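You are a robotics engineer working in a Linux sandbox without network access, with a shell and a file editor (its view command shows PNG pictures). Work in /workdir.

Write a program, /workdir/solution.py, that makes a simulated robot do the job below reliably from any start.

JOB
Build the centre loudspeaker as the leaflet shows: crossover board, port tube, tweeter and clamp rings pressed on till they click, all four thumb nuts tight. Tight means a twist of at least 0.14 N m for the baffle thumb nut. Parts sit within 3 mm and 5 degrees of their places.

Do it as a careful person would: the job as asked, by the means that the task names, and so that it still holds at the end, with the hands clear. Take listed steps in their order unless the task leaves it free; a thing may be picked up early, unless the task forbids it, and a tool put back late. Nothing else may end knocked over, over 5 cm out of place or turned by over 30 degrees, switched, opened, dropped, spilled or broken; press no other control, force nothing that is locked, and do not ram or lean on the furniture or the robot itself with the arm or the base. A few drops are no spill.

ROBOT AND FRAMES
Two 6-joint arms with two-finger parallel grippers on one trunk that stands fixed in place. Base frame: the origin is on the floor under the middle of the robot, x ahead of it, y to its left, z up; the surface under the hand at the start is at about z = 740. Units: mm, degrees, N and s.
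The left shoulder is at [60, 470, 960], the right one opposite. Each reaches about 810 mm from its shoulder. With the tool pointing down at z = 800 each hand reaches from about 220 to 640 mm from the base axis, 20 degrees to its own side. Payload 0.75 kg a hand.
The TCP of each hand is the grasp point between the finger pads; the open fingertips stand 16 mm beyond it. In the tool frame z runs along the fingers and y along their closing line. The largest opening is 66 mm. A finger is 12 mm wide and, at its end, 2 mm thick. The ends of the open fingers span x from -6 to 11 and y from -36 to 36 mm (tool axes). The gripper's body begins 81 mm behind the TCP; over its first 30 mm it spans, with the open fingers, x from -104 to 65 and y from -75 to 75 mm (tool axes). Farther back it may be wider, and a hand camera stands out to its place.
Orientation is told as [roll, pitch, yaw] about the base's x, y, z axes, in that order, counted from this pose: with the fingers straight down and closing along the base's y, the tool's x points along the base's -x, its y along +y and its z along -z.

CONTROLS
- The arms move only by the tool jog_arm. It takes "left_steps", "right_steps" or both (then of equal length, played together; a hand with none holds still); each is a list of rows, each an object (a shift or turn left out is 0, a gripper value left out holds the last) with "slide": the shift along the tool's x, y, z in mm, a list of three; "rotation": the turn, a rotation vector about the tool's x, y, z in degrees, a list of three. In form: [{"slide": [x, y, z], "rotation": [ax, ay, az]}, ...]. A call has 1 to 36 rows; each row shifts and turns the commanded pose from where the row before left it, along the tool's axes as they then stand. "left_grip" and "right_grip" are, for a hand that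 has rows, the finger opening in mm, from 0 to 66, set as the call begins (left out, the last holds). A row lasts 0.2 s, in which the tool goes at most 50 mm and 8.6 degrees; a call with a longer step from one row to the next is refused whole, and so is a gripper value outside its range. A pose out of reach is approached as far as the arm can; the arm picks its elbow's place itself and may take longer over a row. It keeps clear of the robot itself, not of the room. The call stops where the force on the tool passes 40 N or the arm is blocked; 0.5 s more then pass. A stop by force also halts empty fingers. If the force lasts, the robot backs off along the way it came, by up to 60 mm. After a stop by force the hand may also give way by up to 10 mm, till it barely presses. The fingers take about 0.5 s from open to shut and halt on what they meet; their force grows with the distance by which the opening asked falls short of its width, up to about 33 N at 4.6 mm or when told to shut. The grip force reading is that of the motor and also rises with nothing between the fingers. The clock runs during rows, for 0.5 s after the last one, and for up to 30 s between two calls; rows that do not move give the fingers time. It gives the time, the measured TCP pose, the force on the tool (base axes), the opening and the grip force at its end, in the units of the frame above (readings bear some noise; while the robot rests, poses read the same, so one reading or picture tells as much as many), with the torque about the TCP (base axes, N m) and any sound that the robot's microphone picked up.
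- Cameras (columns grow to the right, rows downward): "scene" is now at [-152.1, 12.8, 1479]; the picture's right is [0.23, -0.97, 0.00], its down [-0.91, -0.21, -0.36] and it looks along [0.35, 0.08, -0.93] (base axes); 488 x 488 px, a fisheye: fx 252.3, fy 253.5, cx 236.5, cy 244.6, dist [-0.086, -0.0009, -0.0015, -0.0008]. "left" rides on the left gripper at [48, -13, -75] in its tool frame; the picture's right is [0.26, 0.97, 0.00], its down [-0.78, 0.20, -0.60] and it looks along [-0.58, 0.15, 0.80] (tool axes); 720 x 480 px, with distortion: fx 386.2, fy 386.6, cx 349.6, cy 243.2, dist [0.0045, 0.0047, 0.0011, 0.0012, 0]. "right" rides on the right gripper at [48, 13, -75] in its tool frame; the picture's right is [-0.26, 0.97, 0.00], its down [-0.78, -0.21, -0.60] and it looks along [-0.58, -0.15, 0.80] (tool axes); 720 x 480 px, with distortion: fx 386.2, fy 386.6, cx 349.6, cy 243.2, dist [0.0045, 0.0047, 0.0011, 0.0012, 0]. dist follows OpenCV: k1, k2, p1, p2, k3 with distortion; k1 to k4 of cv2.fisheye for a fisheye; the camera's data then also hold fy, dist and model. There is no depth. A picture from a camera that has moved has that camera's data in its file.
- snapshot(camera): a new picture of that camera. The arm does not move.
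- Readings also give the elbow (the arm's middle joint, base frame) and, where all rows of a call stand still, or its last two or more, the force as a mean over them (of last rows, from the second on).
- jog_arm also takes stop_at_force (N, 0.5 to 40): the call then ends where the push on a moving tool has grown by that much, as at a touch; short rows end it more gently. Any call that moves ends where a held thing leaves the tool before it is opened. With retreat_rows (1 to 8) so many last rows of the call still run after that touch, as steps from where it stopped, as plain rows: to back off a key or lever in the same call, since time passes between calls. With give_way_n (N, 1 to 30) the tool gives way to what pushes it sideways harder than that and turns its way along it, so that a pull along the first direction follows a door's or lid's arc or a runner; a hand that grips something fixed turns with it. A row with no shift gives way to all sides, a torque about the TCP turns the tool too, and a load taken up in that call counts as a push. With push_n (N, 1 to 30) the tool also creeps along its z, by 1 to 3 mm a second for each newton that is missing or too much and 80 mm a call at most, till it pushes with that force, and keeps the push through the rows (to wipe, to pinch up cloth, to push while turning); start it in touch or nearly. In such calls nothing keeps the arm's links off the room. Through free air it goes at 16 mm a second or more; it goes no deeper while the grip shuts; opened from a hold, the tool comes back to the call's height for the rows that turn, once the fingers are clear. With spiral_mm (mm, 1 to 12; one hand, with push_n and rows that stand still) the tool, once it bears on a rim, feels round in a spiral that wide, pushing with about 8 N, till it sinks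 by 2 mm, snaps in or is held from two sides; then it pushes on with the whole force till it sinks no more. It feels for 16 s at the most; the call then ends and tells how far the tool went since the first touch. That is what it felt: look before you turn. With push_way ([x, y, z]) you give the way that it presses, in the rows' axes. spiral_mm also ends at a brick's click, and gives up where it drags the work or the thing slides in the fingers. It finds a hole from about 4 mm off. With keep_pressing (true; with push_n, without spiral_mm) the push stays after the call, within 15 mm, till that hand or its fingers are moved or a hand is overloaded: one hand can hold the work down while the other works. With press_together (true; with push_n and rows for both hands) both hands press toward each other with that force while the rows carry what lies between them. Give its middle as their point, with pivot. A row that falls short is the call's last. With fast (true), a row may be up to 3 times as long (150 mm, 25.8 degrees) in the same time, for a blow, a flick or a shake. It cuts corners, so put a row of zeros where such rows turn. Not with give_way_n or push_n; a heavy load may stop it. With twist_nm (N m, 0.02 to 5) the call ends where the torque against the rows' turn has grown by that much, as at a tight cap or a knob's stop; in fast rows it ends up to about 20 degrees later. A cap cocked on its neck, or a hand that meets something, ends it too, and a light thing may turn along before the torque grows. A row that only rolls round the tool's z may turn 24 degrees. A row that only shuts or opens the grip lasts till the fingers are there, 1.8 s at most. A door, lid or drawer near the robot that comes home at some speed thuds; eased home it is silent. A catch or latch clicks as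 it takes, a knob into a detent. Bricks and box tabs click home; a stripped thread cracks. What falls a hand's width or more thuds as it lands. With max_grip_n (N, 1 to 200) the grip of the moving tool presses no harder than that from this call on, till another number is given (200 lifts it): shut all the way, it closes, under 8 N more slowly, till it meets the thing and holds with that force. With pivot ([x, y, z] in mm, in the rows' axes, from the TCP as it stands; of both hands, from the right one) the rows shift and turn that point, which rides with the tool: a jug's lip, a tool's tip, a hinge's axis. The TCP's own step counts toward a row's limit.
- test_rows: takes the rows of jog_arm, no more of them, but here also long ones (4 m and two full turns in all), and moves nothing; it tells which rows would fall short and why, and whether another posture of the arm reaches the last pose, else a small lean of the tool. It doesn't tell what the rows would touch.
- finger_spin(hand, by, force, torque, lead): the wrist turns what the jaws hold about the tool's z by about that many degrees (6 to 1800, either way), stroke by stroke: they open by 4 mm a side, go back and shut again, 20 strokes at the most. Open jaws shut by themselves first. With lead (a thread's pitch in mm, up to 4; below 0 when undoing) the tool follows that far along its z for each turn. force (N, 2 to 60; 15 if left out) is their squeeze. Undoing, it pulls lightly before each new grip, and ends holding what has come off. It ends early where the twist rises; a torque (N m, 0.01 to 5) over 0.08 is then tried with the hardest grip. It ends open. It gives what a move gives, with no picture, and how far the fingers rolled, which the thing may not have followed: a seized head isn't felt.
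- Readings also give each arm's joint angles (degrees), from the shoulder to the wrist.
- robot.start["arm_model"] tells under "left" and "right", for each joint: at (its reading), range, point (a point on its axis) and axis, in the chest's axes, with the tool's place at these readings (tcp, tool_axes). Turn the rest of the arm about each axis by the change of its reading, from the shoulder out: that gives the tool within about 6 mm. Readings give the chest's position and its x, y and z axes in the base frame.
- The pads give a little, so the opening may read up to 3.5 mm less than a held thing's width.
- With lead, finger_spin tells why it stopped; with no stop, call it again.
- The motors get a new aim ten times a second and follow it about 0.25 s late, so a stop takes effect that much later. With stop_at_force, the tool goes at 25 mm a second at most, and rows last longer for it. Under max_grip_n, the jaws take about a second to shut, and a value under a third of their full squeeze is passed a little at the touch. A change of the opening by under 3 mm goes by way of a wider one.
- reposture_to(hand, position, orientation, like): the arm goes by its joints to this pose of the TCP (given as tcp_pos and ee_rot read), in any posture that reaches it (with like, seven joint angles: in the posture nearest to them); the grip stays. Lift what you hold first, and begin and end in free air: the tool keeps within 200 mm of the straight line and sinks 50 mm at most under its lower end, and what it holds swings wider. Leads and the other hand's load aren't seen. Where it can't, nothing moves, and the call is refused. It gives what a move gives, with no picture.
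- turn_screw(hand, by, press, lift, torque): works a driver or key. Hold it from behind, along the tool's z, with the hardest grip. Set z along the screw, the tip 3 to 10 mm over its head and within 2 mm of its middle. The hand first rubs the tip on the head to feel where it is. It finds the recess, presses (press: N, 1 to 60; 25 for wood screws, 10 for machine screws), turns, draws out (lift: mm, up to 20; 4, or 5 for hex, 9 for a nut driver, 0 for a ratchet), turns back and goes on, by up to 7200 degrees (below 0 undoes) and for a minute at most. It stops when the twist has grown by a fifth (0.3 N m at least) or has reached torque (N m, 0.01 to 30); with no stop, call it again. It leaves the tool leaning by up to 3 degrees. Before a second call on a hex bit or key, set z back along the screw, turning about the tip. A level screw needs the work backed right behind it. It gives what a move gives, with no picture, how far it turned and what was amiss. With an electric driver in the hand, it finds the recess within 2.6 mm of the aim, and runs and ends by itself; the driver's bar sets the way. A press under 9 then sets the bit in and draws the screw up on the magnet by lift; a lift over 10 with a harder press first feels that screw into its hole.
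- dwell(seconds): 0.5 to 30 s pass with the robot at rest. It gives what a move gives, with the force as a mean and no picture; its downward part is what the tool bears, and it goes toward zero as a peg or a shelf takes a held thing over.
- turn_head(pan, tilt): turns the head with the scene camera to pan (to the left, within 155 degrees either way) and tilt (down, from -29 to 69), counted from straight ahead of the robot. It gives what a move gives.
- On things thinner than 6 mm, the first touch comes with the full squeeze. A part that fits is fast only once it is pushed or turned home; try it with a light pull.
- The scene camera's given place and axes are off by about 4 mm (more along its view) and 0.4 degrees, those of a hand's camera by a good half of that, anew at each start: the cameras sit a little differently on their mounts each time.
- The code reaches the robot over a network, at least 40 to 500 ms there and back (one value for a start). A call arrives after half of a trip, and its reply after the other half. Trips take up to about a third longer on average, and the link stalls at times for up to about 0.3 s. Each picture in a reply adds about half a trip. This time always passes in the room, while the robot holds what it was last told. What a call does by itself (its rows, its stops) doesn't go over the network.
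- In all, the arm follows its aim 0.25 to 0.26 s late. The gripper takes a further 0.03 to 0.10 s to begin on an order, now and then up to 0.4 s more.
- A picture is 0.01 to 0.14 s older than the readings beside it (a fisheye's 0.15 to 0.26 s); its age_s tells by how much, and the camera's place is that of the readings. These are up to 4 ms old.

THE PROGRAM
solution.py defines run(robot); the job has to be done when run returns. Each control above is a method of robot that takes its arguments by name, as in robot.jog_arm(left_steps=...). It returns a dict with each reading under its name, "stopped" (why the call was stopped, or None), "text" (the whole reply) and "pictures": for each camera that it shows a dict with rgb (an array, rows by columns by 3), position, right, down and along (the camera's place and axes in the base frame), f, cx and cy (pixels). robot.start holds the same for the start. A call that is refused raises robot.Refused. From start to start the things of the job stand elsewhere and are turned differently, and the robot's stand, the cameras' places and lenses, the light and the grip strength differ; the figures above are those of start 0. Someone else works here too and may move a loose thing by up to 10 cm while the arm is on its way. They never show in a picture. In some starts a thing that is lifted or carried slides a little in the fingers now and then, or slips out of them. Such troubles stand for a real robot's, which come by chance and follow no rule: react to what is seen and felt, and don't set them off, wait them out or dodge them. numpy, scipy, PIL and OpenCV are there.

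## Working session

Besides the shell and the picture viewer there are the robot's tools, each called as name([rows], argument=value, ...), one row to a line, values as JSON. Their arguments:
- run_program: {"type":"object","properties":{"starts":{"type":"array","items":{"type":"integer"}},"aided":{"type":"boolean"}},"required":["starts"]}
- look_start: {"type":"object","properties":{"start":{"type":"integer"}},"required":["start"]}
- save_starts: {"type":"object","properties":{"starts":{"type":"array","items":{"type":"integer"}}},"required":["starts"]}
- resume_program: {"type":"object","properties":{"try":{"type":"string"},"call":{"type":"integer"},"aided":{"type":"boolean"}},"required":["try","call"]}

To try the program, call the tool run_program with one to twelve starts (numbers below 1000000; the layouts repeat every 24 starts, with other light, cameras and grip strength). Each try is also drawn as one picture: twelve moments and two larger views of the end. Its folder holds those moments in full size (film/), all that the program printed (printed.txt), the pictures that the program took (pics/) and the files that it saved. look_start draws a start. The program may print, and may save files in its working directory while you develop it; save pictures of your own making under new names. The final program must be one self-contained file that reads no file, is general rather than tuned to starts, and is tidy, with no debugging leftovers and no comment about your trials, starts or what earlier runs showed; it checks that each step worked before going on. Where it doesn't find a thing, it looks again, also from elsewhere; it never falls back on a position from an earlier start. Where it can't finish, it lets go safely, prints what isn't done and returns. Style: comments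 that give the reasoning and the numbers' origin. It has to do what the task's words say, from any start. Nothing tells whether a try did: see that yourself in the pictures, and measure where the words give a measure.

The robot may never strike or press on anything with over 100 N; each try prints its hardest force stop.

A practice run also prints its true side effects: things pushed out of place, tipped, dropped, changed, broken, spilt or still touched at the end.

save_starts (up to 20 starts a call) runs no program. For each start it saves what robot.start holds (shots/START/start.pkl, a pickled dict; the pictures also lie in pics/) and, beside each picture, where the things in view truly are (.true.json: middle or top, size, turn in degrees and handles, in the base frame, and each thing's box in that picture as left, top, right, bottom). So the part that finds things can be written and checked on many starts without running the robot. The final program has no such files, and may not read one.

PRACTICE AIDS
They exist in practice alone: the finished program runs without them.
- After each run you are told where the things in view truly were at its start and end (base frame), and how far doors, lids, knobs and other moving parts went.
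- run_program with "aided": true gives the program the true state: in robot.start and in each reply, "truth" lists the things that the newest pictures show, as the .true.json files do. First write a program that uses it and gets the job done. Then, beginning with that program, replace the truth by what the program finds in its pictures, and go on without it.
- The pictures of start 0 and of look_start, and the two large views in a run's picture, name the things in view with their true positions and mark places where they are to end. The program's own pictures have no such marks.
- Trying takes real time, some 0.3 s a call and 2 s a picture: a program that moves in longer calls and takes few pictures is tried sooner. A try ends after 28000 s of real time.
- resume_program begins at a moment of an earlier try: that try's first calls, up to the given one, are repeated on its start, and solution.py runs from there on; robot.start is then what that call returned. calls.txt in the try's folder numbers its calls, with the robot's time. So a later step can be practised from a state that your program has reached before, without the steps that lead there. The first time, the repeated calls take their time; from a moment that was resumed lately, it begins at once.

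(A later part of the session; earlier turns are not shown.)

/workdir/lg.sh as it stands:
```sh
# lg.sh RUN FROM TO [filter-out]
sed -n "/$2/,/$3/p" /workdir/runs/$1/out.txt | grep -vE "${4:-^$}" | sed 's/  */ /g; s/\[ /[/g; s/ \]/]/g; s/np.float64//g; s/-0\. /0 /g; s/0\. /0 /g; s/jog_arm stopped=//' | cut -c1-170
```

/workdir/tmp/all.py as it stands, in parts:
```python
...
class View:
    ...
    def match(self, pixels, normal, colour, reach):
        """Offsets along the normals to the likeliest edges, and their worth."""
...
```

```bash
cd /workdir && cat src/n_job.py src/o_steps.py src/z_run.py
```

```text
# ----------------------------------------------------------------------------
# Fitting the parts.
# ----------------------------------------------------------------------------

# Where to try for a hole, in turn. The parts have about 1 mm of play.
PROBES = [(0, 0, 0)] * 2 + around(1.2, 0, 90) + around(2.2, 0)
THREAD = 6.0  # how far above its seat a nut meets the thread, whose pitch is 1 mm


def drop(kind):
    """How far a part goes into the baffle by itself, the fingertips staying over it."""
    tips = kind.seats[0][2, 3] + kind.grip[2]
    return FRONT + 3 - tips if kind in (TWEETER, TUBE, WOOFER) else 0.0


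class Fitting(Workplace):
    def leaves(self, part, seat):
        """The grasps that can bring a part to a seat."""
        # The fingers thicken upward, so next to a wall a pad must go in aslant.
        # Its low edge then comes down 3.5 mm short of the rib on that side.
        slants = (10, -10, 13, -13, 16, -16, 19, -19) if part.kind is PAD else (0,)
        spared = drop(part.kind)
        for slant in slants:
            pose = self.cabinet.pose @ seat @ motion(
                np.r_[-2 * np.sign(slant), 0, abs(slant) / 3 + spared, 0, slant, 0], 3.3 * EZ)
            found = grasps(self.arms, part, pose, ROOM_TO_LEAVE, LEANS[:7])
            if found:
                break
        return {key: grasp._replace(tool=shift(z=-spared) @ grasp.tool)
                for key, grasp in found.items()}

    def choose(self, kind, seat):
        """A part for a seat, and the grasps to take it and to leave it there.

        Parts that no one hand can both take and leave are first moved.
        """
        for attempt in range(9):
            parts = self.world.loose(kind)
            if not parts:
                self.find_parts()
                parts = self.world.loose(kind)
            if not parts:
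                raise Stuck(f"a {kind.name} is nowhere to be seen")
            parts = [part for part in parts if self.cabinet.outside(part.middle) < 0] or parts
            leaves = self.leaves(parts[0], seat)
            if not leaves:
                raise Stuck(f"no hand reaches the place of the {kind.name}")
            # A hand at the end of its reach cannot make good a slip, so such
            # grasps are kept for when moving the part has not helped.
            best = min(leaves.values(), key=lambda grasp: grasp.cost)
            leaves = {key: grasp for key, grasp in leaves.items()
                      if grasp.cost < best.cost + 5 + attempt ** 2}

            def pair(part, pose):
                return best_pair(grasps(self.arms, part, pose, ROOM_TO_TAKE, LEANS[:7]), leaves)

            def within_reach(part, pose):
                return grasps({leave.arm for leave in leaves.values()}, part, pose, ROOM_TO_TAKE)

            pairs = [(part, pair(part, part.pose)) for part in parts if part.upright]
            pairs = [(part, *both) for part, both in pairs if both]
            if pairs:
                return min(pairs, key=lambda found: found[1].cost + found[2].cost)
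            wish = near(best.arm.side)
            parts.sort(key=lambda part: tilt_of(part.pose) + wish(part.middle[None])[0])
            remedies = (lambda part: self.move_aside(part, wish, functools.partial(pair, part)),
                        lambda part: not within_reach(part, part.pose) and self.move_aside(
                            part, wish, functools.partial(within_reach, part)),
                        self.unblock, lambda part: self.move_aside(part, wish), self.rake)
            if not any(remedy(part) for remedy in remedies for part in parts) and attempt > 3:
                break
        raise Stuck(f"no hand gets the {kind.name} to its place")

    def over(self, arm, seat, height=0.0):
        """The tool's pose that holds its load at a height over a seat."""
        return shift(z=height) @ self.cabinet.pose @ seat @ inv(arm.hold)

    def offset(self, arm, seat):
        """The step from a seat to the load, in the cabinet's axes."""
        return difference(inv(self.cabinet.pose) @ arm.pose() @ arm.hold, seat)

    def look_at_both(self, arm, seat, fresh=False):
        """Measure the load and the cabinet, and see that they can be brought together."""
        part = arm.load
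        self.find_cabinet(self.check_hold(arm, fresh))
        tool = self.over(arm, seat, 7)
        if (not arm.reaches(tool, REACH + 10)
                or self.world.clearance(arm.points(tool, arm.gap), (part,)) < -2):
            raise Trouble(f"the {part.name} has turned too far in the fingers")

    def stage(self, arm, seat):
        """Bring the load over the cabinet, and measure how it is held."""
        kind = arm.load.kind
        height = max(kind.entry + 22, STUD_TOP + 15 - seat[2, 3])
        # A little toward the camera, the dark hole is not behind the part's end.
        arm.travel(arm.raised(self.over(arm, seat, height) @ shift(15 * (kind is TUBE)), 0))
        self.look_at_both(arm, seat, fresh=True)

    def line_up(self, arm, seat):
        """Bring the load to just over the rim of its seat."""
        entry = arm.load.kind.entry
        arm.glide(self.over(arm, seat, entry + 9), 5)
        self.look_at_both(arm, seat)
        for height in (6, 4, 3, 2.5, 2.5):
            arm.glide(self.over(arm, seat, entry + height))
            if height < 5 and norm(self.offset(arm, seat)[:2]) < 0.7:
                break
        print('  over', height, self.offset(arm, seat).round(1))  #DBG

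    def lower(self, arm, seat, height):
        """Let the load down toward a height over its seat; how much higher it stays."""
        arm.glide(self.over(arm, seat, height), 3, push=0, rest=1)
        print('  lower', round(height, 1), self.offset(arm, seat).round(1), arm.force.round(), N())  #DBG
        return self.offset(arm, seat)[2] - height

    def descend(self, arm, seat):
        """Let the load down through the rim; False if it catches on the way."""
        kind = arm.load.kind
        rest = THREAD - 0.5 if kind is NUT else drop(kind)
        if kind in (BOARD, RING):
            # These have least play, and sit firmly enough to be rubbed round.
            self.lower(arm, seat, kind.entry - 6)
            if self.offset(arm, seat)[2] > 0.6 * kind.entry and not arm.clicked:
                arm.jog([], rest=2, push_n=7, spiral_mm=3,
                        push_way=list(-forward(arm.side, arm.joints)[2, :3]))
                arm.relax()
                print('  feel', self.offset(arm, seat).round(1), arm.force.round(), N())  #DBG
            return arm.clicked or self.offset(arm, seat)[2] < 0.6 * kind.entry
        # The first steps are short, lest a part that has caught turn in the fingers.
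        # Later on, rubbing alone holds it back by up to 4 mm.
        for depth, lag in ((7, 3.5), (13, 3.5), (27, 7), (42, 7), (57, 7)):
            height = kind.entry - depth
            if height > rest + 5 and self.lower(arm, seat, height) > lag:
                return False
        self.lower(arm, seat, rest - 1.5)
        if kind is NUT and self.offset(arm, seat)[2] < rest + 3:
            # It might as well have tipped and gone down beside the stud.
            self.look_at_both(arm, seat)
            print('  on stud', self.offset(arm, seat).round(1))  #DBG
            if norm(self.offset(arm, seat)[:2]) > 4.5 or tilt_of(arm.load.pose) > 10:
                return False
        return arm.clicked or self.offset(arm, seat)[2] < rest + 3

    def touch(self, arm, part, gap, turn=0):
        """Set the fingertips on a part's top; how much higher it is than believed."""
        top = apply(part.pose, (*part.kind.grip[:2], part.kind.top))
        tool = levelled(part.pose) @ inv(arm.hold)
        tool = rz(turn * np.sign(arm.roll_left(-1) - arm.roll_left())) @ tool
        lowest = min(BLADE[:2, 0], key=lambda corner: tool[2, :3] @ corner)
        point = TIP + (lowest - TIP) * min((180 - tilt_of(tool)) / 10, 1)
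        tool = shift(*top - apply(tool, point)) @ tool
        if norm(arm.miss(tool)[:2]) > 45:
            self.use(arm).travel(arm.backed(tool, 80))
        arm.glide(shift(z=20) @ tool, grip=gap)
        arm.creep(tool, (9, 5, 3))
        arm.glide(shift(z=-3) @ tool, 2, push=0, rest=1)
        print('  touch', (-arm.miss(tool)[:3]).round(1), arm.force.round(), N())  #DBG
        return -arm.miss(tool)[2]

    def bed_in(self, arm, pad, aim, gap):
        """Push a pad that was let go aslant up to its rib, till it feels flat."""
        tool = self.over(arm, aim, 0.5)
        way = np.sign(aim[0, 2]) * self.cabinet.pose[:3, 0]
        for beyond in np.add((4.5, 7, 10), (gap - PAD.width) / 2):
            arm.glide(tool, 6)
            arm.creep(tool, (beyond - 2, beyond, beyond, 0), way)
            arm.glide(arm.backed(tool, 35), 6)
            # A pad that still lies on a rib is 5 mm higher under one finger.
            high = self.touch(arm, pad, 22) > 2
            arm.glide(arm.backed(tool, 35), 6)
            arm.glide(arm.backed(tool, 80), grip=gap)
            if not high:
                return
        raise Trouble("the felt pad does not lie flat")

    def press(self, arm, most):
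        """Press straight down, ever harder, until it has clicked."""
        if not arm.clicked:
            for force in span(4, most, 4):
                reply = arm.follow([arm.joints], push=force, rest=2)
                print('  press', force, apply(inv(self.cabinet.pose) @ arm.pose(), TIP).round(1), arm.force.round(), arm.gap)  #DBG
                if arm.clicked or reply["stopped"]:
                    break
            arm.follow([arm.joints], push=0)
        return arm.clicked

    def press_home(self, arm, part):
        """Press on the top of a part that lies in its seat until it clicks."""
        for turn in (0, 25, -25):
            self.touch(arm, part, 2 * part.kind.crown - 2, turn)
            self.press(arm, 18)
            arm.glide(arm.backed(arm.pose(), 35), 6)
            if arm.clicked:
                return
        raise Trouble(f"the {part.name} does not click")

    def inspect(self, arm, part, seat, proud=0.0):
        """See that a part that was let go lies in its seat, or up to proud above."""
        def views():
            yield arm.look()
            yield from self.look_closely(apply(part.pose, EZ * kind.top), min(kind.size, 90), 3)

        kind, best = part.kind, Fit(part.pose)
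        arm.grip(OPEN)
        for view in views():
            part.seat, part.pose = seat, self.cabinet.pose @ seat
            try:
                self.find_cabinet(view)
            finally:
                part.seat = None
            for spread in ((1, 1.5, 1), (1.5, 5, 4), (5, 3, 3)):
                fit = view.locate(kind.shape, part.pose, leeway(kind, seat, *spread),
                                  self.world.cover(part, *self.world.things * (kind is BAFFLE)))
                miss = difference(inv(self.cabinet.pose) @ fit.pose, seat)
                print('  seen %.2f' % fit.share, fit.count, miss.round(1), N())  #DBG
                # The task allows 3 mm and 5 degrees, and a seat leaves less play than
                # that. So a part that has missed it shows by lying high or aslant.
                if (fit.good(max(best.share - 0.05, 0.66), 12) and miss[2] < 2.2 + proud
                        and norm(miss[3:]) < 3.5 + proud and norm(miss[:2]) < 5):
                    part.pose = fit.pose if miss[2] > 2.2 else part.pose
                    return
                best = fit if fit.good(best.share, 12) else best
        if best.good(0.66, 12):
            part.pose = best.pose
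            raise Trouble(f"the {part.name} did not go all the way in")
        if not (kind.crown and arm.clicked):  # the click is proof enough
            raise Lost(part, "is not to be seen in its place")

    def insert(self, kind, seat):
        """Take a part of a kind and put it into a seat; returns the part."""
        part, take, leave = self.choose(kind, seat)
        arm = self.use(take.arm)
        aim = inv(self.cabinet.pose) @ leave.tool @ inv(take.tool) @ part.pose
        if kind is BAFFLE:
            # Once it is in the hand, it hides the cabinet from that hand.
            arm.travel(arm.raised(leave.tool, 60), grip=OPEN)
            self.find_cabinet(arm.look())
        self.pick(part, take)
        self.world.tried.append(leave.tool)
        arm.clicked = False
        for n, aside in enumerate(PROBES):
            if n % 4 == 0:
                self.stage(arm, aim)
            self.line_up(arm, shift(*aside) @ aim)
            if self.descend(arm, shift(*aside) @ aim):
                break
            arm.glide(shift(z=kind.entry + 4 - self.offset(arm, aim)[2]) @ arm.pose(), 4)
        else:
            raise Trouble(f"the {kind.name} does not go in")
        seat = seat @ rz(heading(aim[:, 1]) - 90)
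        self.let_go(arm, leave.gap,
                    0 if kind is PAD else max(45, STUD_TOP + 5 - seat[2, 3] - kind.grip[2]))
        part.pose = self.cabinet.pose @ seat
        if kind is PAD:
            self.bed_in(arm, part, aim, leave.gap)
        if kind.crown and not arm.clicked:
            self.inspect(arm, part, shift(z=0.7) @ seat, proud=8)
            self.press_home(arm, part)
        if kind is NUT:
            seat = shift(z=THREAD) @ seat
        self.inspect(arm, part, seat)
        part.seat = seat
        return part


# ----------------------------------------------------------------------------
# Running the nuts down and tightening them.
# ----------------------------------------------------------------------------

# The 0.14 N m asked for, 0.05 of the wrist's friction and 0.04 of noise.
TIGHT = 0.23
ROUND_NUT = NUT.width + 12  # an opening with which the fingers turn clear of a nut


def slack(nut):
    """How far a nut on its stud still is from the baffle."""
    return max(nut.seat[2, 3] - FRONT, 0.0)


class Job(Fitting):
    def at_nut(self, arm, nut, height):
        """The upright tool, rolled as it is, its tips at a height over the baffle."""
        return (flat_pose(*apply(self.cabinet.pose, (*nut.seat[:2, 3], FRONT + height)),
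                          heading((arm.pose() @ DOWN)[:, 0])) @ DOWN @ shift(*-TIP))

    def find_nut(self, arm, nut):
        """See how high a nut is on its stud, and correct the cabinet's place by it."""
        view = arm.look()
        aside = 0.3 if self.find_cabinet(view) else 1.5
        for scale in (1, 3):
            fit = view.locate(NUT.shape, nut.pose,
                              leeway(NUT, nut.pose, scale * aside, scale / 2))
            miss = difference(fit.pose, nut.pose)
            print('  nut %.2f' % fit.share, fit.count, round(slack(nut), 1), miss[:3].round(1), N())  #DBG
            if fit.good(0.55, 15):
                nut.seat = shift(z=miss[2]) @ nut.seat
                self.move_cabinet(shift(*miss[:2]) @ self.cabinet.pose)
                return True
        return False

    def roll_back(self, arm, nut, angle, height):
        """Open the fingers, turn them back for a new stroke and set them round a nut."""
        arm.grip(ROUND_NUT)
        # The hand sinks a little as it rolls; its tips must not sweep the baffle.
        if arm.miss(self.at_nut(arm, nut, 4))[2] > 0:
            arm.glide(self.at_nut(arm, nut, 9))
        arm.roll(-angle)
        if not self.find_nut(arm, nut) or norm(arm.miss(self.at_nut(arm, nut, 0))[:2]) > 6:
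            raise Trouble("the thumb nut is not between the fingers")
        tool = self.at_nut(arm, nut, height + 0.7 * slack(nut))
        for _ in range(3):
            if norm(arm.miss(tool)[:2]) > 0.9 or abs(arm.miss(tool)[2]) > 1.7:
                arm.glide(tool)

    def spin(self, arm, nut):
        """Give a nut nearly a full turn; True if the fingers felt it stop."""
        self.roll_back(arm, nut, arm.roll_left(-1), 6)
        nut.seat = shift(z=-min(arm.roll_left() / 360, slack(nut))) @ nut.seat
        self.move_cabinet(self.cabinet.pose)
        # A squeeze of about 4 N turns a free nut, and lets it sink in the fingers.
        arm.grip(NUT.width - 1.7)
        return bool(arm.roll(arm.roll_left(), twist_nm=0.07)["stopped"])

    def tighten(self, arm, nut):
        """Twist a nut with the full grip; False if it still turns freely."""
        self.roll_back(arm, nut, max(220 - arm.roll_left(), 0), 3.5)
        arm.grip(0)
        twists = []
        # The twist comes and goes as the pads ride over the knurl.
        while sum(np.greater(twists, TIGHT)) < 2 and arm.gap > NUT.width - 3:
            arm.roll(7)
            twists.append(arm.twist)
            if len(twists) > (26 if max(twists) > 0.14 else 5):
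                break
        print('  twists', np.round(twists, 2), arm.gap, N())  #DBG
        arm.grip(ROUND_NUT)
        return sum(np.greater(twists, TIGHT)) == 2

    def screw_down(self, nut):
        """Run a nut down its stud and make it tight."""
        place = apply(nut.pose, EZ * 36)
        arm = self.use(self.arms[distances(place).argmin()])
        arm.travel(flat_pose(*place, heading(place - shoulder(arm.side)))
                   @ DOWN @ shift(z=-TIP[2]), grip=OPEN)
        if not self.find_nut(arm, nut):
            seat = nut.seat
            self.inspect(arm, nut, seat, proud=THREAD)
            nut.seat = seat
            raise Trouble("the thumb nut is hard to make out")
        arm.glide(self.at_nut(arm, nut, 24))
        for stroke in range(16):
            # Seven strokes use up the thread, whatever the pictures say.
            stopped = self.spin(arm, nut)
            if (slack(nut) < (2 if stopped else 0.3) or stroke >= 7) and self.tighten(arm, nut):
                arm.glide(arm.backed(arm.pose(), 40), 6)
                arm.grip(OPEN)
                if self.find_nut(arm, nut) and slack(nut) < 2:
                    return
                break
        raise Trouble("a thumb nut does not get tight")

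    def fit(self, kind, seat):
        """Carry out one step of the leaflet, or go on with it."""
        self.keep_station()
        begun = [part for part in self.world.fitted(kind)
                 if norm((part.seat - seat)[:2, 3]) < 1]
        part = begun[0] if begun else self.insert(kind, seat)
        if kind is NUT:
            self.screw_down(part)


# ----------------------------------------------------------------------------
# The whole job.
# ----------------------------------------------------------------------------


def persist(job, step, *arguments, tries=6):
    """Carry out a step, putting right what goes wrong and trying again."""
    trouble, job.world.tried = None, []
    for _ in range(tries):
        try:
            if isinstance(trouble, Lost):
                job.find_again(trouble.part)
            job.free_hands()
            return step(*arguments)
        except Trouble as error:
            trouble = error
            print(f"Trying again: {trouble}.")
            print('  at', N())  #DBG
    raise Stuck(trouble)


def prepare(job):
    """Get to know the bench, and set the cabinet within reach."""
    for step in (job.find_large_things, job.calibrate, job.find_parts, job.draw_near):
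        persist(job, step)
        checkpoint(job, step.__name__);step == job.find_parts and report(job)  #DBG


def build(job, steps):
    """Work through a list of steps, striking off each one that is done."""
    while steps:
        kind = steps[0][0];print('STEP', kind.name, N())  #DBG
        persist(job, job.fit, *steps[0])
        del steps[0]
        rel(job, kind.name.split()[-1] if kind is not BAFFLE else 'front');checkpoint(job, kind.name.split()[-1] + str(len(job.world.fitted(kind))))  #DBG


def run(robot):
    job = Job(robot)
    steps = [(kind, seat) for kind in KINDS for seat in kind.seats]
    try:
        prepare(job)
        build(job, steps)
        print("The loudspeaker is built.")
    except (Stuck, robot.Refused) as error:
        print(f"Stopped: {error}. Not done: {', '.join(kind.name for kind, _ in steps)}.")
    with contextlib.suppress(Trouble, robot.Refused):
        job.free_hands()
    with contextlib.suppress(Trouble, robot.Refused):
        job.use(None)
```

```bash
cd /workdir && cat src/k_bench.py src/m_cabinet.py
```

```text
# ----------------------------------------------------------------------------
# Getting to know the bench: the large things, the arms' errors, the parts.
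# ----------------------------------------------------------------------------


class Bench:
    def __init__(self, robot):
        self.robot = robot
        self.world = World()
        self.calibration = Calibration({
            side: inv(read_pose(side, robot.start))
            @ View(robot.start["pictures"][side]).given for side in SIDES})
        self.arms = [Arm(robot, side, self.calibration, self.world) for side in SIDES]
        self.cabinet = None
        self.station = None  # the place where the cabinet is worked on
        self.head_error = np.eye(4)  # takes what the head sees to where the hands see it
        self.views = []  # pictures that still show the loose parts as they lie
        self.dice = np.random.default_rng(1)  # so that no two searches are alike
        self.busy = None  # the arm that is not parked

    def use(self, arm):
        """Make room for an arm."""
        if self.busy not in (None, arm):
            self.busy.park()
        self.busy = arm
        return arm

    def head_view(self, pan=0, tilt=48):
        self.use(None)
        self.robot.turn_head(pan=pan, tilt=tilt)
        self.robot.dwell(seconds=0.5)
        return View(self.robot.snapshot(camera="scene")["pictures"]["scene"])

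    def find_large_things(self):
        for arm in self.arms:
            arm.find_fingers([View(self.robot.start["pictures"][arm.side])])
            arm.park()
        wanted = {
            "cabinet": (rim_shape(), (300, 700), (-300, 400), (-90, 85)),
            "driver tray": (tray_shape(135, 125, NESTS), (350, 650), (-550, 0),
                            (-25, 25)),
            "panel tray": (tray_shape(150, 140, bars=BARS), (350, 650), (150, 650), (-25, 25)),
            "leaflet": (leaflet_shape(), (550, 900), (-250, 400), (-25, 25)),
            "front edge": (edge_shape(), (170, 390), (0, 0), (-5, 5))}
        found = {}
        for pan, tilt in ((0, 48), (15, 40), (-15, 56)):
            view = self.head_view(pan, tilt)
            for name in wanted.keys() - found.keys():
                shape, *region = wanted[name]
                fit = view.scan(shape, TABLE, *region)
                if fit.good(0.45):
                    found[name] = Thing(name, shape, fit.pose)
            if len(found) == len(wanted):
                break
        else:
            raise Trouble(f"not to be seen: {', '.join(wanted.keys() - found.keys())}")
        self.world.edge = found.pop("front edge").pose
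        self.world.things = [found[name] for name in wanted if name in found]
        self.world.trays = [found["driver tray"], found["panel tray"]]
        x, y = found["panel tray"].pose[:2, 3]
        self.world.things.append(Part(BAFFLE, view.scan(
            BAFFLE.shape, TABLE + BAR_TOP, (x - 60, x + 60), (y - 120, y + 120),
            (-25, 25)).pose))
        self.cabinet = self.world.cabinet = found["cabinet"]
        self.cabinet.shape = CABINET

    def cabinet_vantages(self, arm):
        """Poses that show much of the cabinet, high enough for any error."""
        poses = []
        for x, yaw, tilt, distance in grid((-70, 0, 70), span(-140, 140, 35),
                                           (-10, 15, 40), (230, 300)):
            pose = arm.facing(apply(self.cabinet.pose, (x, 0, 40)), yaw, tilt,
                              distance, (350, 180))
            eye = apply(inv(self.cabinet.pose) @ pose, arm.mount[:3, 3])
            if (arm.reaches(pose, REACH - 15) and abs(eye[1]) < 0.6 * eye[2]
                    and arm.points(pose)[:, 2].min() > CRUISE
                    and self.world.clearance(arm.points(pose), within=50) >= 50):
                poses.append(pose)
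        return poses

    def calibrate(self):
        """Look at the cabinet from the poses that tell most about each arm."""
        seen_by_head = self.cabinet.pose
        landmark = None
        for arm in self.arms:
            self.use(arm)
            poses, views = self.cabinet_vantages(arm), []

            def news(pose):
                """What a picture from a pose would tell, less the way there."""
                joints = inverse(arm.side, pose)
                doubt = self.calibration.spread(arm.side, joints,
                                                self.cabinet.pose[:3, 3])
                return (np.linalg.slogdet(doubt + covariance(3 * SIGHTING_SPREAD))[1]
                        * bool(views) - np.abs(joints - arm.joints).max() / 300)

            for _ in range(min(14, len(poses))):
                arm.travel(poses.pop(int(np.argmax([news(pose) for pose in poses]))))
                view = arm.look()
                doubt = self.calibration.spread(arm.side, arm.joints,
                                                self.cabinet.pose[:3, 3])
                # The head cannot tell the cabinet's two ends apart.
                turns, own = ((0, 180), 8) if landmark is None else ((0,), 2)
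                doubt += covariance((own, own, 2, 0.5, 0.5, 1))
                fits = sorted((view.locate(CABINET, self.cabinet.pose @ rz(turn),
                                           doubt, tries=6) for turn in turns),
                              key=lambda fit: -fit.share)
                if not fits[0].good(0.62, 120) or any(
                        fit.share > fits[0].share - 0.08 for fit in fits[1:]):
                    continue
                if landmark is None:
                    if fits[0].pose[:3, 0] @ seen_by_head[:3, 0] < 0:
                        seen_by_head = seen_by_head @ rz(180)
                    landmark = self.calibration.new_landmark(seen_by_head)
                self.calibration.add(landmark, view, fits[0])
                self.cabinet.pose = self.calibration.landmarks[landmark]
                views.append(view)
                if len(views) == 8:
                    break
            if len(views) < 4:
                raise Trouble(f"the {arm.side} hand does not make out the cabinet")
            arm.find_fingers(views)
            arm.sample.wood = wood_in(views)
            for view in views:
                view.wood = arm.sample.wood
            self.views += views
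        for view in self.views:
            view.camera = self.calibration.camera(view.side, view.joints)
        # What the head saw is off by as much as it was for the cabinet.
        self.head_error = shift(*(self.cabinet.pose - seen_by_head)[:3, 3])
        self.world.edge = self.head_error @ self.world.edge
        for thing in self.world.things:
            if thing is not self.cabinet:
                thing.pose = self.head_error @ thing.pose

    def survey(self, points, targets, ranges, need, most):
        """Pictures that together show points in as much detail as is needed.

        The hands face some of the targets from one of the ranges, no lower
        than clears all that may stand on the bench, and take most pictures at
        the most. Straight from above, heights do not show and brass glares.
        """
        options = []
        for arm, target, distance, yaw, tilt in itertools.product(
                self.arms, targets, ranges, span(-150, 150, 50), (-20, 0, 20, 42)):
            pose = arm.facing(target, yaw + self.dice.uniform(-20, 20),
                              tilt + self.dice.uniform(-8, 8), distance)
            height = (pose @ arm.mount)[2, 3] - target[2]
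            if height < 0.95 * distance and arm.reaches(pose, REACH - 10):
                hand = arm.points(pose)
                if (hand[:, 2].min() > TABLE + min(distance / 3, 120)
                        and self.world.clearance(hand) > 25):
                    options.append((arm, pose, arm.preview(pose).detail(
                        points, self.world.cover())))
        lack, chosen = np.full(len(points), need), []
        while options and len(chosen) < most:
            # No one picture counts for more than half of what a point needs.
            gains = [np.minimum(np.minimum(detail, need / 2), lack) for *_, detail in options]
            best = np.argmax([gain.sum() * (1.3 if option[0] is self.busy else 1)
                              for gain, option in zip(gains, options)])
            if gains[best].mean() < 0.008 * need:
                break
            lack -= gains[best]
            chosen.append(options.pop(best)[:2])
        views = []
        while chosen:
            arm, pose = chosen.pop(int(np.argmin([
                np.abs(inverse(arm.side, pose) - arm.joints).max() + 999 * (arm is not self.busy)
                for arm, pose in chosen])))
            self.use(arm).travel(pose, grip=OPEN)
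            views.append(arm.look())
        return views

    def look_closely(self, point, size, most=2):
        """Some pictures from near by of a thing of that size."""
        points = point + grid(*[(-size / 2, 0, size / 2)] * 2, [0])
        return self.survey(points, [point], np.add((150, 185, 230), size / 2), 3.0 * most, most)

    def sight(self, kind, cells, tips=(0,), by_colour=True):
        """Add the missing parts of a kind that are seen in some cells."""
        checked = []
        for fit in self.world.sightings(kind, self.views, cells, tips, by_colour):
            if len(self.world.parts(kind)) == len(kind.seats) or not fit.good(0.4):
                break
            middle = Part(kind, fit.pose).middle
            if (any(norm(middle - other) < 20 for other in checked)
                    or any(part.distance(middle[None]) < 2 for part in self.world.parts())):
                continue
            checked.append(middle)
            # Other things reach shares of about 0.65 from afar.
            if fit.share < 0.78 or any(tips):
                self.views += self.look_closely(middle, kind.size)
                close = self.world.sightings(kind, self.views, self.world.ground([middle]),
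                                             {0, *tips}, by_colour)
                print('  close', kind.name, middle.round(), '%.2f' % fit.share, [(round(c.share, 2), round(tilt_of(c.pose))) for c in close[:3]], N())  #DBG
                if not close or not close[0].good(0.62):
                    continue
                fit = close[0]
            self.world.things.append(Part(kind, fit.pose))

    def sight_nuts(self, cells):
        """Add the missing nuts that are seen in some cells."""
        def likeness(found):
            overlap, pose = found
            return overlap + 0.5 * fit_in_all(self.views, NUT.shape, pose, leeway(NUT, pose, 1),
                                              self.world.cover(), 2).share

        spots = [(max(overlap for overlap, _ in self.world.nuts_at(self.views, spot)), spot)
                 for spot in self.world.brass_spots(self.views, cells)]
        for overlap, spot in sorted(spots, key=lambda found: -found[0]):
            if NUT not in self.missing() or overlap < 0.62:
                break
            if all(part.distance(spot[None]) > 3 for part in self.world.parts()):
                self.views += self.look_closely(spot, NUT.size)
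                print('  close nut', spot.round(), '%.2f' % overlap, ['%.2f+%.2f' % (f[0], 2 * (likeness(f) - f[0])) for f in self.world.nuts_at(self.views, spot)], N())  #DBG
                best = max(self.world.nuts_at(self.views, spot), key=likeness)
                # From near by, a nut's likeness is over 1.2 and a brass plug's 1.05.
                if likeness(best) > 1.12:
                    self.world.things.append(Part(NUT, best[1]))

    def find_parts(self):
        """Look all over the bench until every loose part is found."""
        cells = self.world.cells()
        # Without their colour, the bays inside the cabinet would pass for pads.
        outside = cells[self.cabinet.outside(cells) > 0]
        baffle, = self.world.parts(BAFFLE)
        for attempt in range(3):
            self.views += self.survey(cells + 10 * EZ, cells[attempt::5], [330], 1.7, 14)
            for tray in self.world.trays:
                fit = fit_in_all(self.views, tray.shape, tray.pose,
                                 (5, 5, 0.1, 0.01, 0.01, 1), self.world.cover())
                tray.pose = fit.pose if fit.good(0.4) else tray.pose
            baffle.pose = max((fit_in_all(self.views, baffle.shape, baffle.pose @ rz(turn),
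                                          (10, 8, 0.5, 0.1, 0.1, 2)) for turn in (0, 180)),
                              key=lambda fit: fit.share).pose
            self.sight_missing(cells if attempt < 2 else outside, by_colour=attempt < 2)
            if not self.missing():
                return

    def sight_missing(self, cells, by_colour=True):
        for tipped in (False, True):
            # The grey pads stand out least, so all that could pass for one comes first.
            for kind in sorted(self.missing(), key=lambda kind: kind is PAD):
                if kind is not NUT and (kind.tips or not tipped):
                    self.sight(kind, cells, kind.tips if tipped else (0,), by_colour)
        if NUT in self.missing():
            self.sight_nuts(cells)

    def find_again(self, part):
        """Forget where a part was, and look for it ever farther round there."""
        self.world.things.remove(part)
        count = len(self.world.parts(part.kind))
        self.views = []
        for radius in (130, 260):
            cells = self.world.cells(part.middle, radius)
            self.views += self.survey(cells + 10 * EZ, cells[::len(cells) // 15 + 1],
                                      [280], 2.0, 7)
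            self.sight_missing(cells)
            if len(self.world.parts(part.kind)) > count:
                return

    def recheck(self, parts):
        """See that some loose parts still lie where they were last seen."""
        middles = np.array([part.middle for part in parts])
        tops = np.array([part.middle + EZ * (part.kind.top / 2 + 6) for part in parts])
        views = self.survey(tops, middles, [290], 2.0, 5) if parts else []
        for part in parts:
            cover = self.world.cover(part)
            if any(view.detail(part.middle[None], cover)[0] > 0.7 for view in views):
                fit = fit_in_all(views, part.kind.shape, part.pose,
                                 leeway(part.kind, part.pose, 2), cover)
                print('  recheck', part.name, '%.2f' % fit.share, fit.count)  #DBG
                if not fit.good(0.45, 10):
                    raise Lost(part, "has been moved")

    def missing(self):
        return [kind for kind in KINDS if len(self.world.parts(kind)) < len(kind.seats)]


# ----------------------------------------------------------------------------
# Drawing the cabinet near. The nuts can only be spun with the hand upright,
# and the cabinet often stands too far back for that.
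# ----------------------------------------------------------------------------

UPRIGHT_REACH = 560.0  # from the shoulder, seen from above, at the studs' height
FOOTPRINT = np.array([(x, y, 0) for x in span(-145, 145, 37) for y in (-55, 55)]
                     + [(x, y, 0) for x in (-145, 145) for y in (-27, 0, 27)], float)


def outline_shape(margin, height):
    """A box over the cabinet's outline, with a margin all round."""
    shape = Shape()
    shape.box((-157 - margin, 145 + margin), (-55 - margin, 55 + margin), (0, height))
    return shape


def slide_length(change):
    """How far the cabinet's ends go in a change of its place."""
    return norm(change[..., :2]) + 145 * np.abs(np.radians(wrap(change[..., 2])))


class Workplace(Handling):
    def move_cabinet(self, pose):
        """Note a new pose of the cabinet, and so of all that is fitted to it."""
        self.cabinet.pose = pose
        for part in self.world.fitted():
            part.pose = pose @ part.seat

    def find_cabinet(self, view, aside=1.5):
        """Bring the cabinet's pose up to date; None if too little of it shows."""
        closed = self.world.fitted(BAFFLE)
        fits = []
        for spread, few in ((aside, 35), (4 * aside, 60)):
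            fit = view.locate(CLOSED_CABINET if closed else CABINET,
                              levelled(self.cabinet.pose, TABLE),
                              (spread, spread, 0.4, 0.1, 0.1, spread / 3),
                              self.world.cover(self.cabinet, *closed))
            print('  cab %.2f' % fit.share, fit.count, difference(fit.pose, self.cabinet.pose)[[0, 1, 2, 5]].round(1))  #DBG
            if fit.good(0.55, 60) or fit.good(0.8, few):
                self.move_cabinet(fit.pose)
                return fit
            fits.append(fit)
        if fits[0].tried > 60 and fits[0].share < 0.3:
            raise Lost(self.cabinet, "is no longer where it stood")
        return None

    def find_again(self, thing):
        """As for small parts, but the cabinet and the baffle are sought from the head."""
        def from_head(shape, z):
            region = place_of(thing.pose)[:, None] + np.outer((120, 120, 40), (-1, 1))
            fit = self.head_view().scan(shape, z, *region)
            return self.head_error @ fit.pose if fit.good(0.4) else thing.pose

        if thing is self.cabinet:
            self.move_cabinet(from_head(
                CLOSED_CABINET if self.world.fitted(BAFFLE) else rim_shape(), TABLE))
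        elif thing.kind is BAFFLE:
            for pose in (from_head(thing.shape, TABLE + BAR_TOP), thing.origin, thing.pose):
                thing.pose = pose
                fit = fit_in_all(self.look_closely(thing.middle, 200, 3), thing.shape, pose,
                                 (6, 6, 4, 2, 2, 3))
                print('  baffle %.2f' % fit.share, fit.count, difference(fit.pose, thing.origin).round(1))  #DBG
                if fit.good(0.66):
                    thing.pose = fit.pose
                    return
            raise Lost(thing, "is not to be seen")
        else:
            super().find_again(thing)

    def strain(self, places):
        """A cost of how hard the job is to reach with the cabinet at places."""
        def cost(distance, limit):
            return ((np.maximum(distance - limit + 45, 0) / 30) ** 2
                    + np.maximum(distance - limit, 0)).sum(-1)

        # The hand may lean a little for all but the nuts. The baffle and the
        # brace have to go in by the hand that takes them from their tray.
        own = distances(self.world.parts(BAFFLE)[0].middle).argmin()
        return (cost(distances(placed(places, STUDS)).min(0), UPRIGHT_REACH)
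                + cost(distances(placed(places, [(-75, 0), (-6, 0)]))[own],
                       UPRIGHT_REACH + 25)
                + cost(distances(placed(places, [(-35, 0), (26, 0), (95, 0)])).min(0),
                       UPRIGHT_REACH + 20))

    def room_round(self, places, fixed):
        """How far the cabinet would be from some things and the bench's edge."""
        points = placed(places, FOOTPRINT)
        return np.min([thing.outside(points) for thing in fixed]
                      + [self.world.inboard(points) + 8], axis=(0, 2))

    def in_the_way(self, places, parts):
        """For each place, which of some parts the cabinet would come too near."""
        places = np.vstack([place_of(self.cabinet.pose), places])
        points = placed(places, grid(span(-152, 140, 25), span(-50, 50, 25)))
        room = np.array([norm((points - part.middle)[..., :2]).min(1)
                         - norm(part.shape.samples[:, :2]).max()
                         for part in parts]).reshape(-1, len(places)).T
        return room[1:] < np.minimum(room[0] - 2, 20)

    def plan_slide(self, movable):
        """The places through which to slide the cabinet to the best one."""
        fixed = [thing for thing in self.world.things if thing is not self.cabinet
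                 and thing not in movable and thing.seat is None]
        start = place_of(self.cabinet.pose)
        places = start + grid(np.arange(-300, 31, 6), np.arange(-200, 201, 8),
                              np.arange(-120, 121, 6))
        least = min(12.0, self.room_round(start[None], fixed)[0] - 1)
        room = batched(lambda some: self.room_round(some, fixed), places)
        places, room = places[room >= least], room[room >= least]
        costs = (batched(self.strain, places) + np.abs(places - start)[:, 2] / 20
                 + np.minimum(slide_length(places - start) / 20, 2)
                 + np.maximum(12 - room, 0) / 4)
        order = np.argsort(costs)[:600]
        places, costs = places[order], costs[order]
        costs += 0.7 * np.any([self.in_the_way(start + share * (places - start), movable)
                               for share in (0.33, 0.67, 1)], axis=0).sum(1)
        for goal in places[np.argsort(costs)]:
            count = int(slide_length(goal - start) // 10) + 1
            shares = np.linspace(0, 1, count + 1)[:, None]
            for bulge in sorted(grid((0, 25, 50), span(-60, 60, 15), [0]), key=norm):
                path = start + shares * (goal - start) + np.sin(np.pi * shares) * bulge
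                if self.room_round(path, fixed).min() >= least - 3:
                    return path
        return start[None]

    def wall_grasp(self, path):
        """A grasp on a wall, and through how many of the places it can go."""
        way = apply(inv(pose_of(path[0])), pose_of(path[min(8, len(path) - 1)])[:3, 3])
        walls = [(x, y, 0) for x in (-108, -45, -20, 0, 25, 50, 75, 100) for y in (-50.6, 50.6)]
        walls += [(x, 0, 90) for x in (-140.7, 140.7)]
        closed, height = self.world.fitted(BAFFLE), RIM - 16
        if closed:
            walls, height = [(*BAFFLE.grip[:2], 90)], RIM + BAFFLE.grip[2]
        options = []
        for arm, (x, y, yaw), turn, lean in itertools.product(
                self.arms, walls, (0, 180), (0, 12, -12, 24, -24, 34)):
            grasp = shift(x, y, height) @ rz(yaw + turn) @ ry(lean) @ DOWN @ shift(*-TIP)
            tools = list(itertools.takewhile(
                lambda tool: arm.reaches(tool, REACH - 8),
                (pose_of(place) @ grasp for place in path)))
            if len(tools) > 1:
                # The fingers bear least twist on the line of the pull.
                twist = abs(np.cross((x, y, 0), unit(way))[2]) + 0.3 * np.hypot(x, y)
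                options.append((twist / 25 + abs(lean) / 15 + 8 * (1 - len(tools) / len(path))
                                + max(map(arm.effort, tools)) / 2, arm, tools))
        for _, arm, tools in sorted(options, key=lambda option: option[0]):
            if min(self.world.clearance(arm.points(tool, 36, 8.0), (self.cabinet, *closed))
                   for tool in tools) > 0:
                return arm, tools[0], len(tools)
        raise Trouble("no hand gets hold of the cabinet")

    def slide(self, path):
        """Grip a wall and slide the cabinet along as much of a path as can be."""
        arm, tool, count = self.wall_grasp(path)
        hold = inv(tool) @ pose_of(path[0])
        self.use(arm).travel(arm.backed(tool, 45), grip=36)
        self.find_cabinet(arm.look())
        arm.creep(self.cabinet.pose @ inv(hold), (20, 5, 0), -tool[:3, 2])
        arm.grip(0)
        self.views = []
        try:
            for places in np.array_split(path[1:count], count // 5 + 1):
                hold = inv(arm.pose()) @ self.cabinet.pose
                reply = arm.glide(pose_of(places[-1]) @ inv(hold), 5, touching=True, rest=1)
                self.cabinet.pose = levelled(arm.pose() @ hold, TABLE)
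                if not self.find_cabinet(arm.look(), 4) or reply["stopped"]:
                    break
        finally:
            arm.ease()
            self.let_go(arm, 36, 45)

    def measure_cabinet(self, views=2):
        """Find the cabinet afresh with both hands, which refines their calibration."""
        landmark = None
        for arm in sorted(self.arms, key=lambda arm: arm is not self.busy):
            poses = self.cabinet_vantages(arm)
            for n in self.dice.permutation(len(poses))[:views]:
                self.use(arm).travel(poses[n], grip=OPEN)
                view = arm.look()
                fit = self.find_cabinet(view, 3)
                if fit:
                    if landmark is None:
                        landmark = self.calibration.new_landmark(levelled(fit.pose, TABLE))
                    self.calibration.add(landmark, view, fit)
        if landmark is None:
            raise Trouble("the cabinet is not where it should be")

    def clear_way(self, path, parts):
        """Carry parts out of the cabinet's way; returns those that stay in it."""
        arrived = Thing("cabinet", outline_shape(12, STUD_TOP), pose_of(path[-1]))
        way = [Thing("way", outline_shape(0, 1), pose_of(place)) for place in path[::-3]]

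        def still_free(part, pose):
            """Whether a hand could take a part at a pose with the cabinet beside it."""
            if arrived.outside(pose[:3, 3]) > 70:
                return True
            with self.world.supposing([arrived], [self.cabinet]):
                return bool(grasps(self.arms, part, pose, ROOM_TO_TAKE))

        waiting = [part for part, hit in zip(parts, self.in_the_way(path[1:], parts).any(0))
                   if hit or not still_free(part, part.pose)]
        with self.world.supposing(way):
            for _ in range(2):
                for part in sorted(waiting, key=lambda part: -part.kind.size):
                    seats = placed(path[-1:], [seat[:2, 3] for seat in part.kind.seats])[0]
                    seat = seats[norm(seats - part.middle).argmin()]
                    if self.move_aside(part, near(list(SIDES)[distances(seat).argmin()]),
                                       functools.partial(still_free, part)):
                        waiting.remove(part)
        return waiting

    def draw_near(self):
        """Clear the way and slide the cabinet to where all of it is in reach."""
        movable = [part for part in self.world.loose() if part.kind not in (BAFFLE, BRACE)]
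        while True:
            path = self.plan_slide(movable)
            self.station = path[-1]
            if slide_length(path[-1] - path[0]) < 1:
                return
            stuck = self.clear_way(path, movable)
            if not stuck:
                break
            movable = [part for part in movable if part not in stuck]
        # Someone may have put a part up to 100 mm nearer to the way meanwhile.
        way = placed(path, FOOTPRINT)
        self.recheck([part for part in movable
                      if norm((way - part.middle)[..., :2]).min() < 100 + part.kind.size / 2])
        for _ in range(5):
            path = path[slide_length(path - place_of(self.cabinet.pose)).argmin():]
            if len(path) < 2:
                break
            path[0] = place_of(self.cabinet.pose)
            self.slide(path)
        self.measure_cabinet()

    def keep_station(self):
        """Slide the cabinet back if the work on the nuts has pushed it off its place."""
        if (self.world.fitted(BAFFLE) and not self.world.fitted(TWEETER)
                and slide_length(place_of(self.cabinet.pose) - self.station) > 25):
            self.draw_near()
```

```bash
cd /workdir && cat harness.py expF.py | cut -c1-220; grep -n "def leeway" -A22 src/*.py | cut -d- -f3- ; grep -n "def lying" -A16 src/*.py | cut -d- -f3-
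```

```text
# ---- development harness (not part of the final program) ----
import pickle as _pk, io as _io, sys as _sys, time as _time, traceback as _tb, contextlib as _cl, base64 as _b64, zlib as _zl, os as _os
np.set_printoptions(suppress=True,linewidth=200,precision=2)
class Rec:
    def __init__(s,robot):
        s._r=robot;s.start=robot.start;s.Refused=robot.Refused;s.log=[('start',{},s._slim(robot.start))];s.truth=[];s._t(robot.start)
    def _slim(s,r):
        r=dict(r);r['pictures']={k:{**p,'rgb':None} for k,p in r.get('pictures',{}).items()};return r
    def _t(s,r):
        if r.get('truth'): s.truth=r['truth']
    def __getattr__(s,n):
        f=getattr(s._r,n)
        def call(**kw):
            try: r=f(**kw)
            except s.Refused as e: s.log.append((n,kw,{'refused':str(e)}));print('REFUSED',e);raise
            s.log.append((n,kw,s._slim(r)));s._t(r)
            if r.get('stopped') or r.get('heard'): print('  [%d] %s stopped=%s heard=%s'%(len(s.log)-1,n,str(r.get('stopped'))[:110],r.get('heard')))
            return r
        return call
def N(): return len(REC.log)-1
_BLANK=np.zeros((480,720,3),np.uint8)
class _P(_pk.Pickler):
    def persistent_id(s,o):
        if isinstance(o,Rec): return 'ROBOT'
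        if isinstance(o,np.ndarray) and o.ndim==3 and o.size>5e5: return '_BLANK'
        return _NAMED.get(id(o))
class _U(_pk.Unpickler):
    def persistent_load(s,k): return REC if k=='ROBOT' else globals()[k]
def checkpoint(obj,name):
    global _NAMED
    _NAMED={id(v):k for k,v in globals().items() if not k.startswith('_') and k!='REC' and ((isinstance(v,type) and v.__module__==Rec.__module__) or (k.isupper() and type(v).__module__==Rec.__module__))}
    b=_io.BytesIO();_P(b).dump(obj);CHECK.append((name,N(),b.getvalue()));print('== checkpoint',name,'call',N(),'real %.0f'%(_time.time()-_T0))
def restore():
    b=_U(_io.BytesIO(_zl.decompress(_b64.b64decode(STATE)))).load() if STATE else None
    for p in b.world.parts() if b else (): p.shape=p.kind.body
    return b
CHECK=[];FITS=[]
def _spy(name):
    f=getattr(View,name);depth=_spy.depth
    def g(s,shape,*a,**k):
        depth[0]+=1
        try: r=f(s,shape,*a,**k)
        finally: depth[0]-=1
        if not depth[0] and hasattr(s,'_n'):
            px=s.project(apply(r.pose,s.visible(shape,r.pose,k.get('cover',a[2] if len(a)>2 and name!='scan' else ()))[:,:3]));FITS.append((s._n,px[s.sees(px)].astype(np.float16),r.share,r.count,r.pose))
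        return r
    setattr(View,name,g)
_spy.depth=[0]
for _n in ('fit','locate','scan'): _spy(_n)
_vi=View.__init__
def _vinit(s,*a,**k): _vi(s,*a,**k);s._n=N()
View.__init__=_vinit
LOOKS=[];_al=Arm.look
def _look(s):
    v=_al(s);LOOKS.append(dict(n=N(),camera=v.camera,mount=s.mount,gap=s.gap,side=s.side));return v
Arm.look=_look
def run(robot):
    global REC,_T0
    cv2.setNumThreads(1)
    REC=Rec(robot);_T0=_time.time();fake=getattr(robot,'fake',0)==1
    try:
        with (_cl.nullcontext() if fake else _cl.redirect_stdout(open('out.txt','w',buffering=1))):
            try: body(REC)
            except Exception: print(_tb.format_exc())
            import resource;print('END calls',N(),'MB',resource.getrusage(0).ru_maxrss//1024,'real %.0f cpu %.0f'%(_time.time()-_T0,_time.process_time()))
    finally:
        if not fake: _pk.dump(dict(log=REC.log,check=CHECK,fits=FITS,looks=LOOKS,moves=MOVES),open('log.pkl','wb'))
TRUE={}
def _t(s,r):
    if r.get('truth'):
        s.truth=r['truth']
        for t in r['truth']:
            if 'centre' in t:
                L=TRUE.setdefault(t['name'],[]);L[:]=[o for o in L if norm(np.subtract(o['centre'],t['centre']))>8]+[t]
Rec._t=_t
def report(b):
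    for p in b.world.parts():
        T=[t for n,L in TRUE.items() if p.name in n and (p.kind is not BAFFLE or 'front' in n) for t in L]
        t=min(T,key=lambda t:norm(t['centre']-p.middle),default=None)
        print('  %-16s'%p.name,p.middle.round(),'tilt %.0f'%tilt_of(p.pose),t and ('err',(p.middle-t['centre']).round(1),t['tilt'],p.kind.period and round(wrap(heading(p.pose[:,0])-t['yaw'],p.kind.period),1)))
def rel(b,name):
    T=REC.truth;c=[t for t in T if 'cabinet' in t['name']] or TRUE['speaker cabinet'][-1:]
    C=flat_pose(*c[0]['centre'][:2],740,c[0]['yaw'])@shift(6,0,0)
    print('  TRUE',name,[(apply(inv(C),t['centre']).round(1).tolist(),np.subtract(t['foot_top_z'],740).tolist(),t['tilt'],round(wrap(t['yaw']-c[0]['yaw']))) for t in T if name in t['name'] and abs(apply(inv(C),t['centre'
MOVES=[];_af=Arm.follow;_aj=Arm.jog
def _jog(s,aims,*a,**k):
    s._sent=aims[-1].copy() if len(aims) else None;return _aj(s,aims,*a,**k)
def _follow(s,path,*a,**k):
    m=dict(side=s.side,q0=s.joints.copy(),a0=s.aim.copy(),goal=path[-1].copy(),rows=len(path),k=k,load=s.load and s.load.name);r=_af(s,path,*a,**k)
    m.update(n=N(),sent=s._sent,q=s.joints.copy(),f=r[s.side+'_force'],m=r[s.side+'_moment']);MOVES.append(m);return r
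Arm.follow=_follow;Arm.jog=_jog
def body(robot):
    job=restore()
    if not job: job=Job(robot);prepare(job)
    elif not job.world.fitted() and job.strain(place_of(job.cabinet.pose)[None])[0]>20: persist(job,job.draw_near)
    build(job,[(k,s) for k in KINDS for s in k.seats][len(job.world.fitted()):]);print('DONE');job.use(None)
src/h_world.py:254:def leeway(kind, pose, aside, height=0.7, tilt=0.2):
    """How far a part may be from a pose; a round one's own turn is no matter."""
    turns = kind.period or 20 < tilt_of(pose) < 160
    return aside, aside, height, tilt, tilt, 2 * aside if turns else 0.01


def placed(places, points):
    """Points of a thing for many of its places (x, y, yaw) at once."""
    points = np.asarray(points, float)
    flat = (places[:, :1] + 1j * places[:, 1:2] + np.exp(1j * np.radians(places[:, 2:]))
            * (points[:, 0] + 1j * points[:, 1]))
    return np.stack([flat.real, flat.imag, np.full(flat.shape, TABLE)], -1)


def place_of(pose):
    return np.array([*pose[:2, 3], heading(pose[:, 0])])


def pose_of(place):
    return flat_pose(*place[:2], TABLE, place[2])


src/h_world.py:247:def lying(kind, tip):
    """The pose of a part that is tipped by an angle and rests on the origin."""
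    middle = apply(ry(tip), EZ * kind.top / 2)
    lowest = apply(ry(tip), kind.body.samples[:, :3])[:, 2].min() if tip else 0
    return shift(-middle[0], 0, -lowest) @ ry(tip)


def leeway(kind, pose, aside, height=0.7, tilt=0.2):
    """How far a part may be from a pose; a round one's own turn is no matter."""
    turns = kind.period or 20 < tilt_of(pose) < 160
    return aside, aside, height, tilt, tilt, 2 * aside if turns else 0.01


def placed(places, points):
    """Points of a thing for many of its places (x, y, yaw) at once."""
    points = np.asarray(points, float)
    flat = (places[:, :1] + 1j * places[:, 1:2] + np.exp(1j * np.radians(places[:, 2:]))
```

```bash
cd /workdir && cat > t64.py <<'E'
import glob,re,sys,numpy as np,collections
R=collections.defaultdict(list)
for run in sys.argv[1:]:
  for d in sorted(glob.glob(f'runs/{run}_*')):
    try: L=open(d+'/out.txt').read().splitlines()
    except: continue
    for i,l in enumerate(L):
        m=re.match(r'  watch (\S+) (\d+) \[(.*)\] (\d+)',l)
        if m:
            nxt=[x for x in L[i+1:i+9] if x.startswith('  pick') or x.startswith('Trying')]
            name=nxt[0].split(' lean')[0][7:].rsplit(' ',1)[0] if nxt and nxt[0].startswith('  pick') else 'LOST'
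            v=np.array(m[3].split(),float)
            R[name].append((float(m[1]),int(m[2]),np.hypot(*v[:2]),d[5:],m[4]))
for k,v in R.items():
    a=np.array([x[:3] for x in v]);print(k,len(v),'share pct',np.percentile(a[:,0],[0,2,10,50]).round(2),'jump',np.percentile(a[:,2],[50,90,98,100]).round(1))
    print('   ',[ (x[0],x[1],round(x[2],1),x[3],x[4]) for x in v if (x[0]<0.66 and k!='LOST') or (x[2]>5 and x[0]>=.5)][:12])
E
python3 t64.py 024 025 | sed 's/np.float64//g'
```

```text
felt pad 115 share pct [0.07 0.66 0.86 0.94] jump [ 0.5  1.8  6.7 14.8]
    [(0.07, 7, (0.4), '025_start39', '252'), (0.54, 61, (14.8), '025_start39', '252'), (0.95, 98, (8.0), '025_start39', '271'), (0.65, 72, (13.4), '025_start39', '312')]
woofer 96 share pct [0.59 0.63 0.76 0.83] jump [ 0.3  1.6  3.8 12.4]
    [(0.88, 267, (12.2), '024_start0', '1103'), (0.62, 227, (0.4), '024_start1', '980'), (0.59, 216, (0.4), '024_start1', '983'), (0.65, 235, (0.2), '024_start13', '1032'), (0.63, 228, (0.3), '024_start5', '1170'), (0.85, 257, (12.4), '025_start34', '1425')]
crossover board 58 share pct [0.78 0.91 0.93 1.  ] jump [ 0.3  1.4  2.7 10. ]
    [(0.98, 182, (10.0), '025_start30', '213')]
window brace 48 share pct [0.31 0.36 0.44 0.82] jump [ 0.8  7.   9.9 10.4]
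    [(0.58, 93, (1.3), '024_start0', '227'), (0.77, 119, (8.1), '025_start30', '236'), (0.31, 56, (2.3), '025_start30', '239'), (0.36, 56, (10.4), '025_start30', '239'), (0.41, 66, (2.6), '025_start30', '247'), (0.44, 68, (6.6), '025_start30', '247'), (0.43, 76, (3.7), '025_start30', '250'), (0.52, 81, (9.9), '025_start30', '250'), (0.51, 82, (8.0), '025_start30', '258'), (0.41, 75, (0.1), '025_start30', '261'), (0.55, 101, (9.0), '025_start30', '261')]
baffle 34 share pct [0.95 0.96 0.98 0.99] jump [0.4 0.9 3.3 7.6]
    [(0.99, 233, (7.6), '025_start39', '358')]
thumb nut 240 share pct [0.39 0.47 0.72 0.81] jump [ 0.4  1.9  4.2 16.8]
    [(0.65, 84, (1.7), '024_start0', '684'), (0.57, 74, (0.3), '024_start0', '824'), (0.47, 64, (13.2), '024_start8', '832'), (0.49, 64, (16.8), '024_start8', '832'), (0.64, 83, (15.6), '024_start8', '832'), (0.39, 56, (2.4), '024_start8', '835'), (0.41, 59, (3.6), '024_start8', '835'), (0.55, 78, (4.0), '024_start8', '835'), (0.47, 68, (1.9), '024_start8', '843'), (0.47, 67, (0.9), '024_start8', '843'), (0.42, 62, (5.0), '024_start8', '846'), (0.45, 66, (5.1), '024_start8', '846')]
tweeter 46 share pct [0.74 0.75 0.78 0.89] jump [0.4 2.4 4.2 5.2]
    [(1.0, 132, (5.2), '025_start34', '1336')]
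port tube 54 share pct [0.61 0.68 0.8  0.9 ] jump [ 0.4  2.6  9.  10.4]
    [(0.95, 124, (10.4), '024_start0', '1022'), (0.9, 98, (8.3), '024_start1', '922'), (0.96, 107, (9.0), '024_start5', '1102'), (0.61, 70, (0.4), '025_start26', '972'), (0.93, 103, (8.5), '025_start30', '1579')]
clamp ring 108 share pct [0.41 0.63 0.84 0.92] jump [ 0.4  2.2  4.9 10. ]
    [(0.88, 158, (10.0), '024_start0', '1131'), (1.0, 148, (5.2), '024_start13', '1146'), (0.6, 107, (5.2), '025_start28', '1186'), (0.44, 79, (1.8), '025_start28', '1189'), (0.41, 74, (0.6), '025_start28', '1189')]
LOST 25 share pct [0.   0.   0.02 0.08] jump [ 6.5 31.7 39.  41.9]
    []
```

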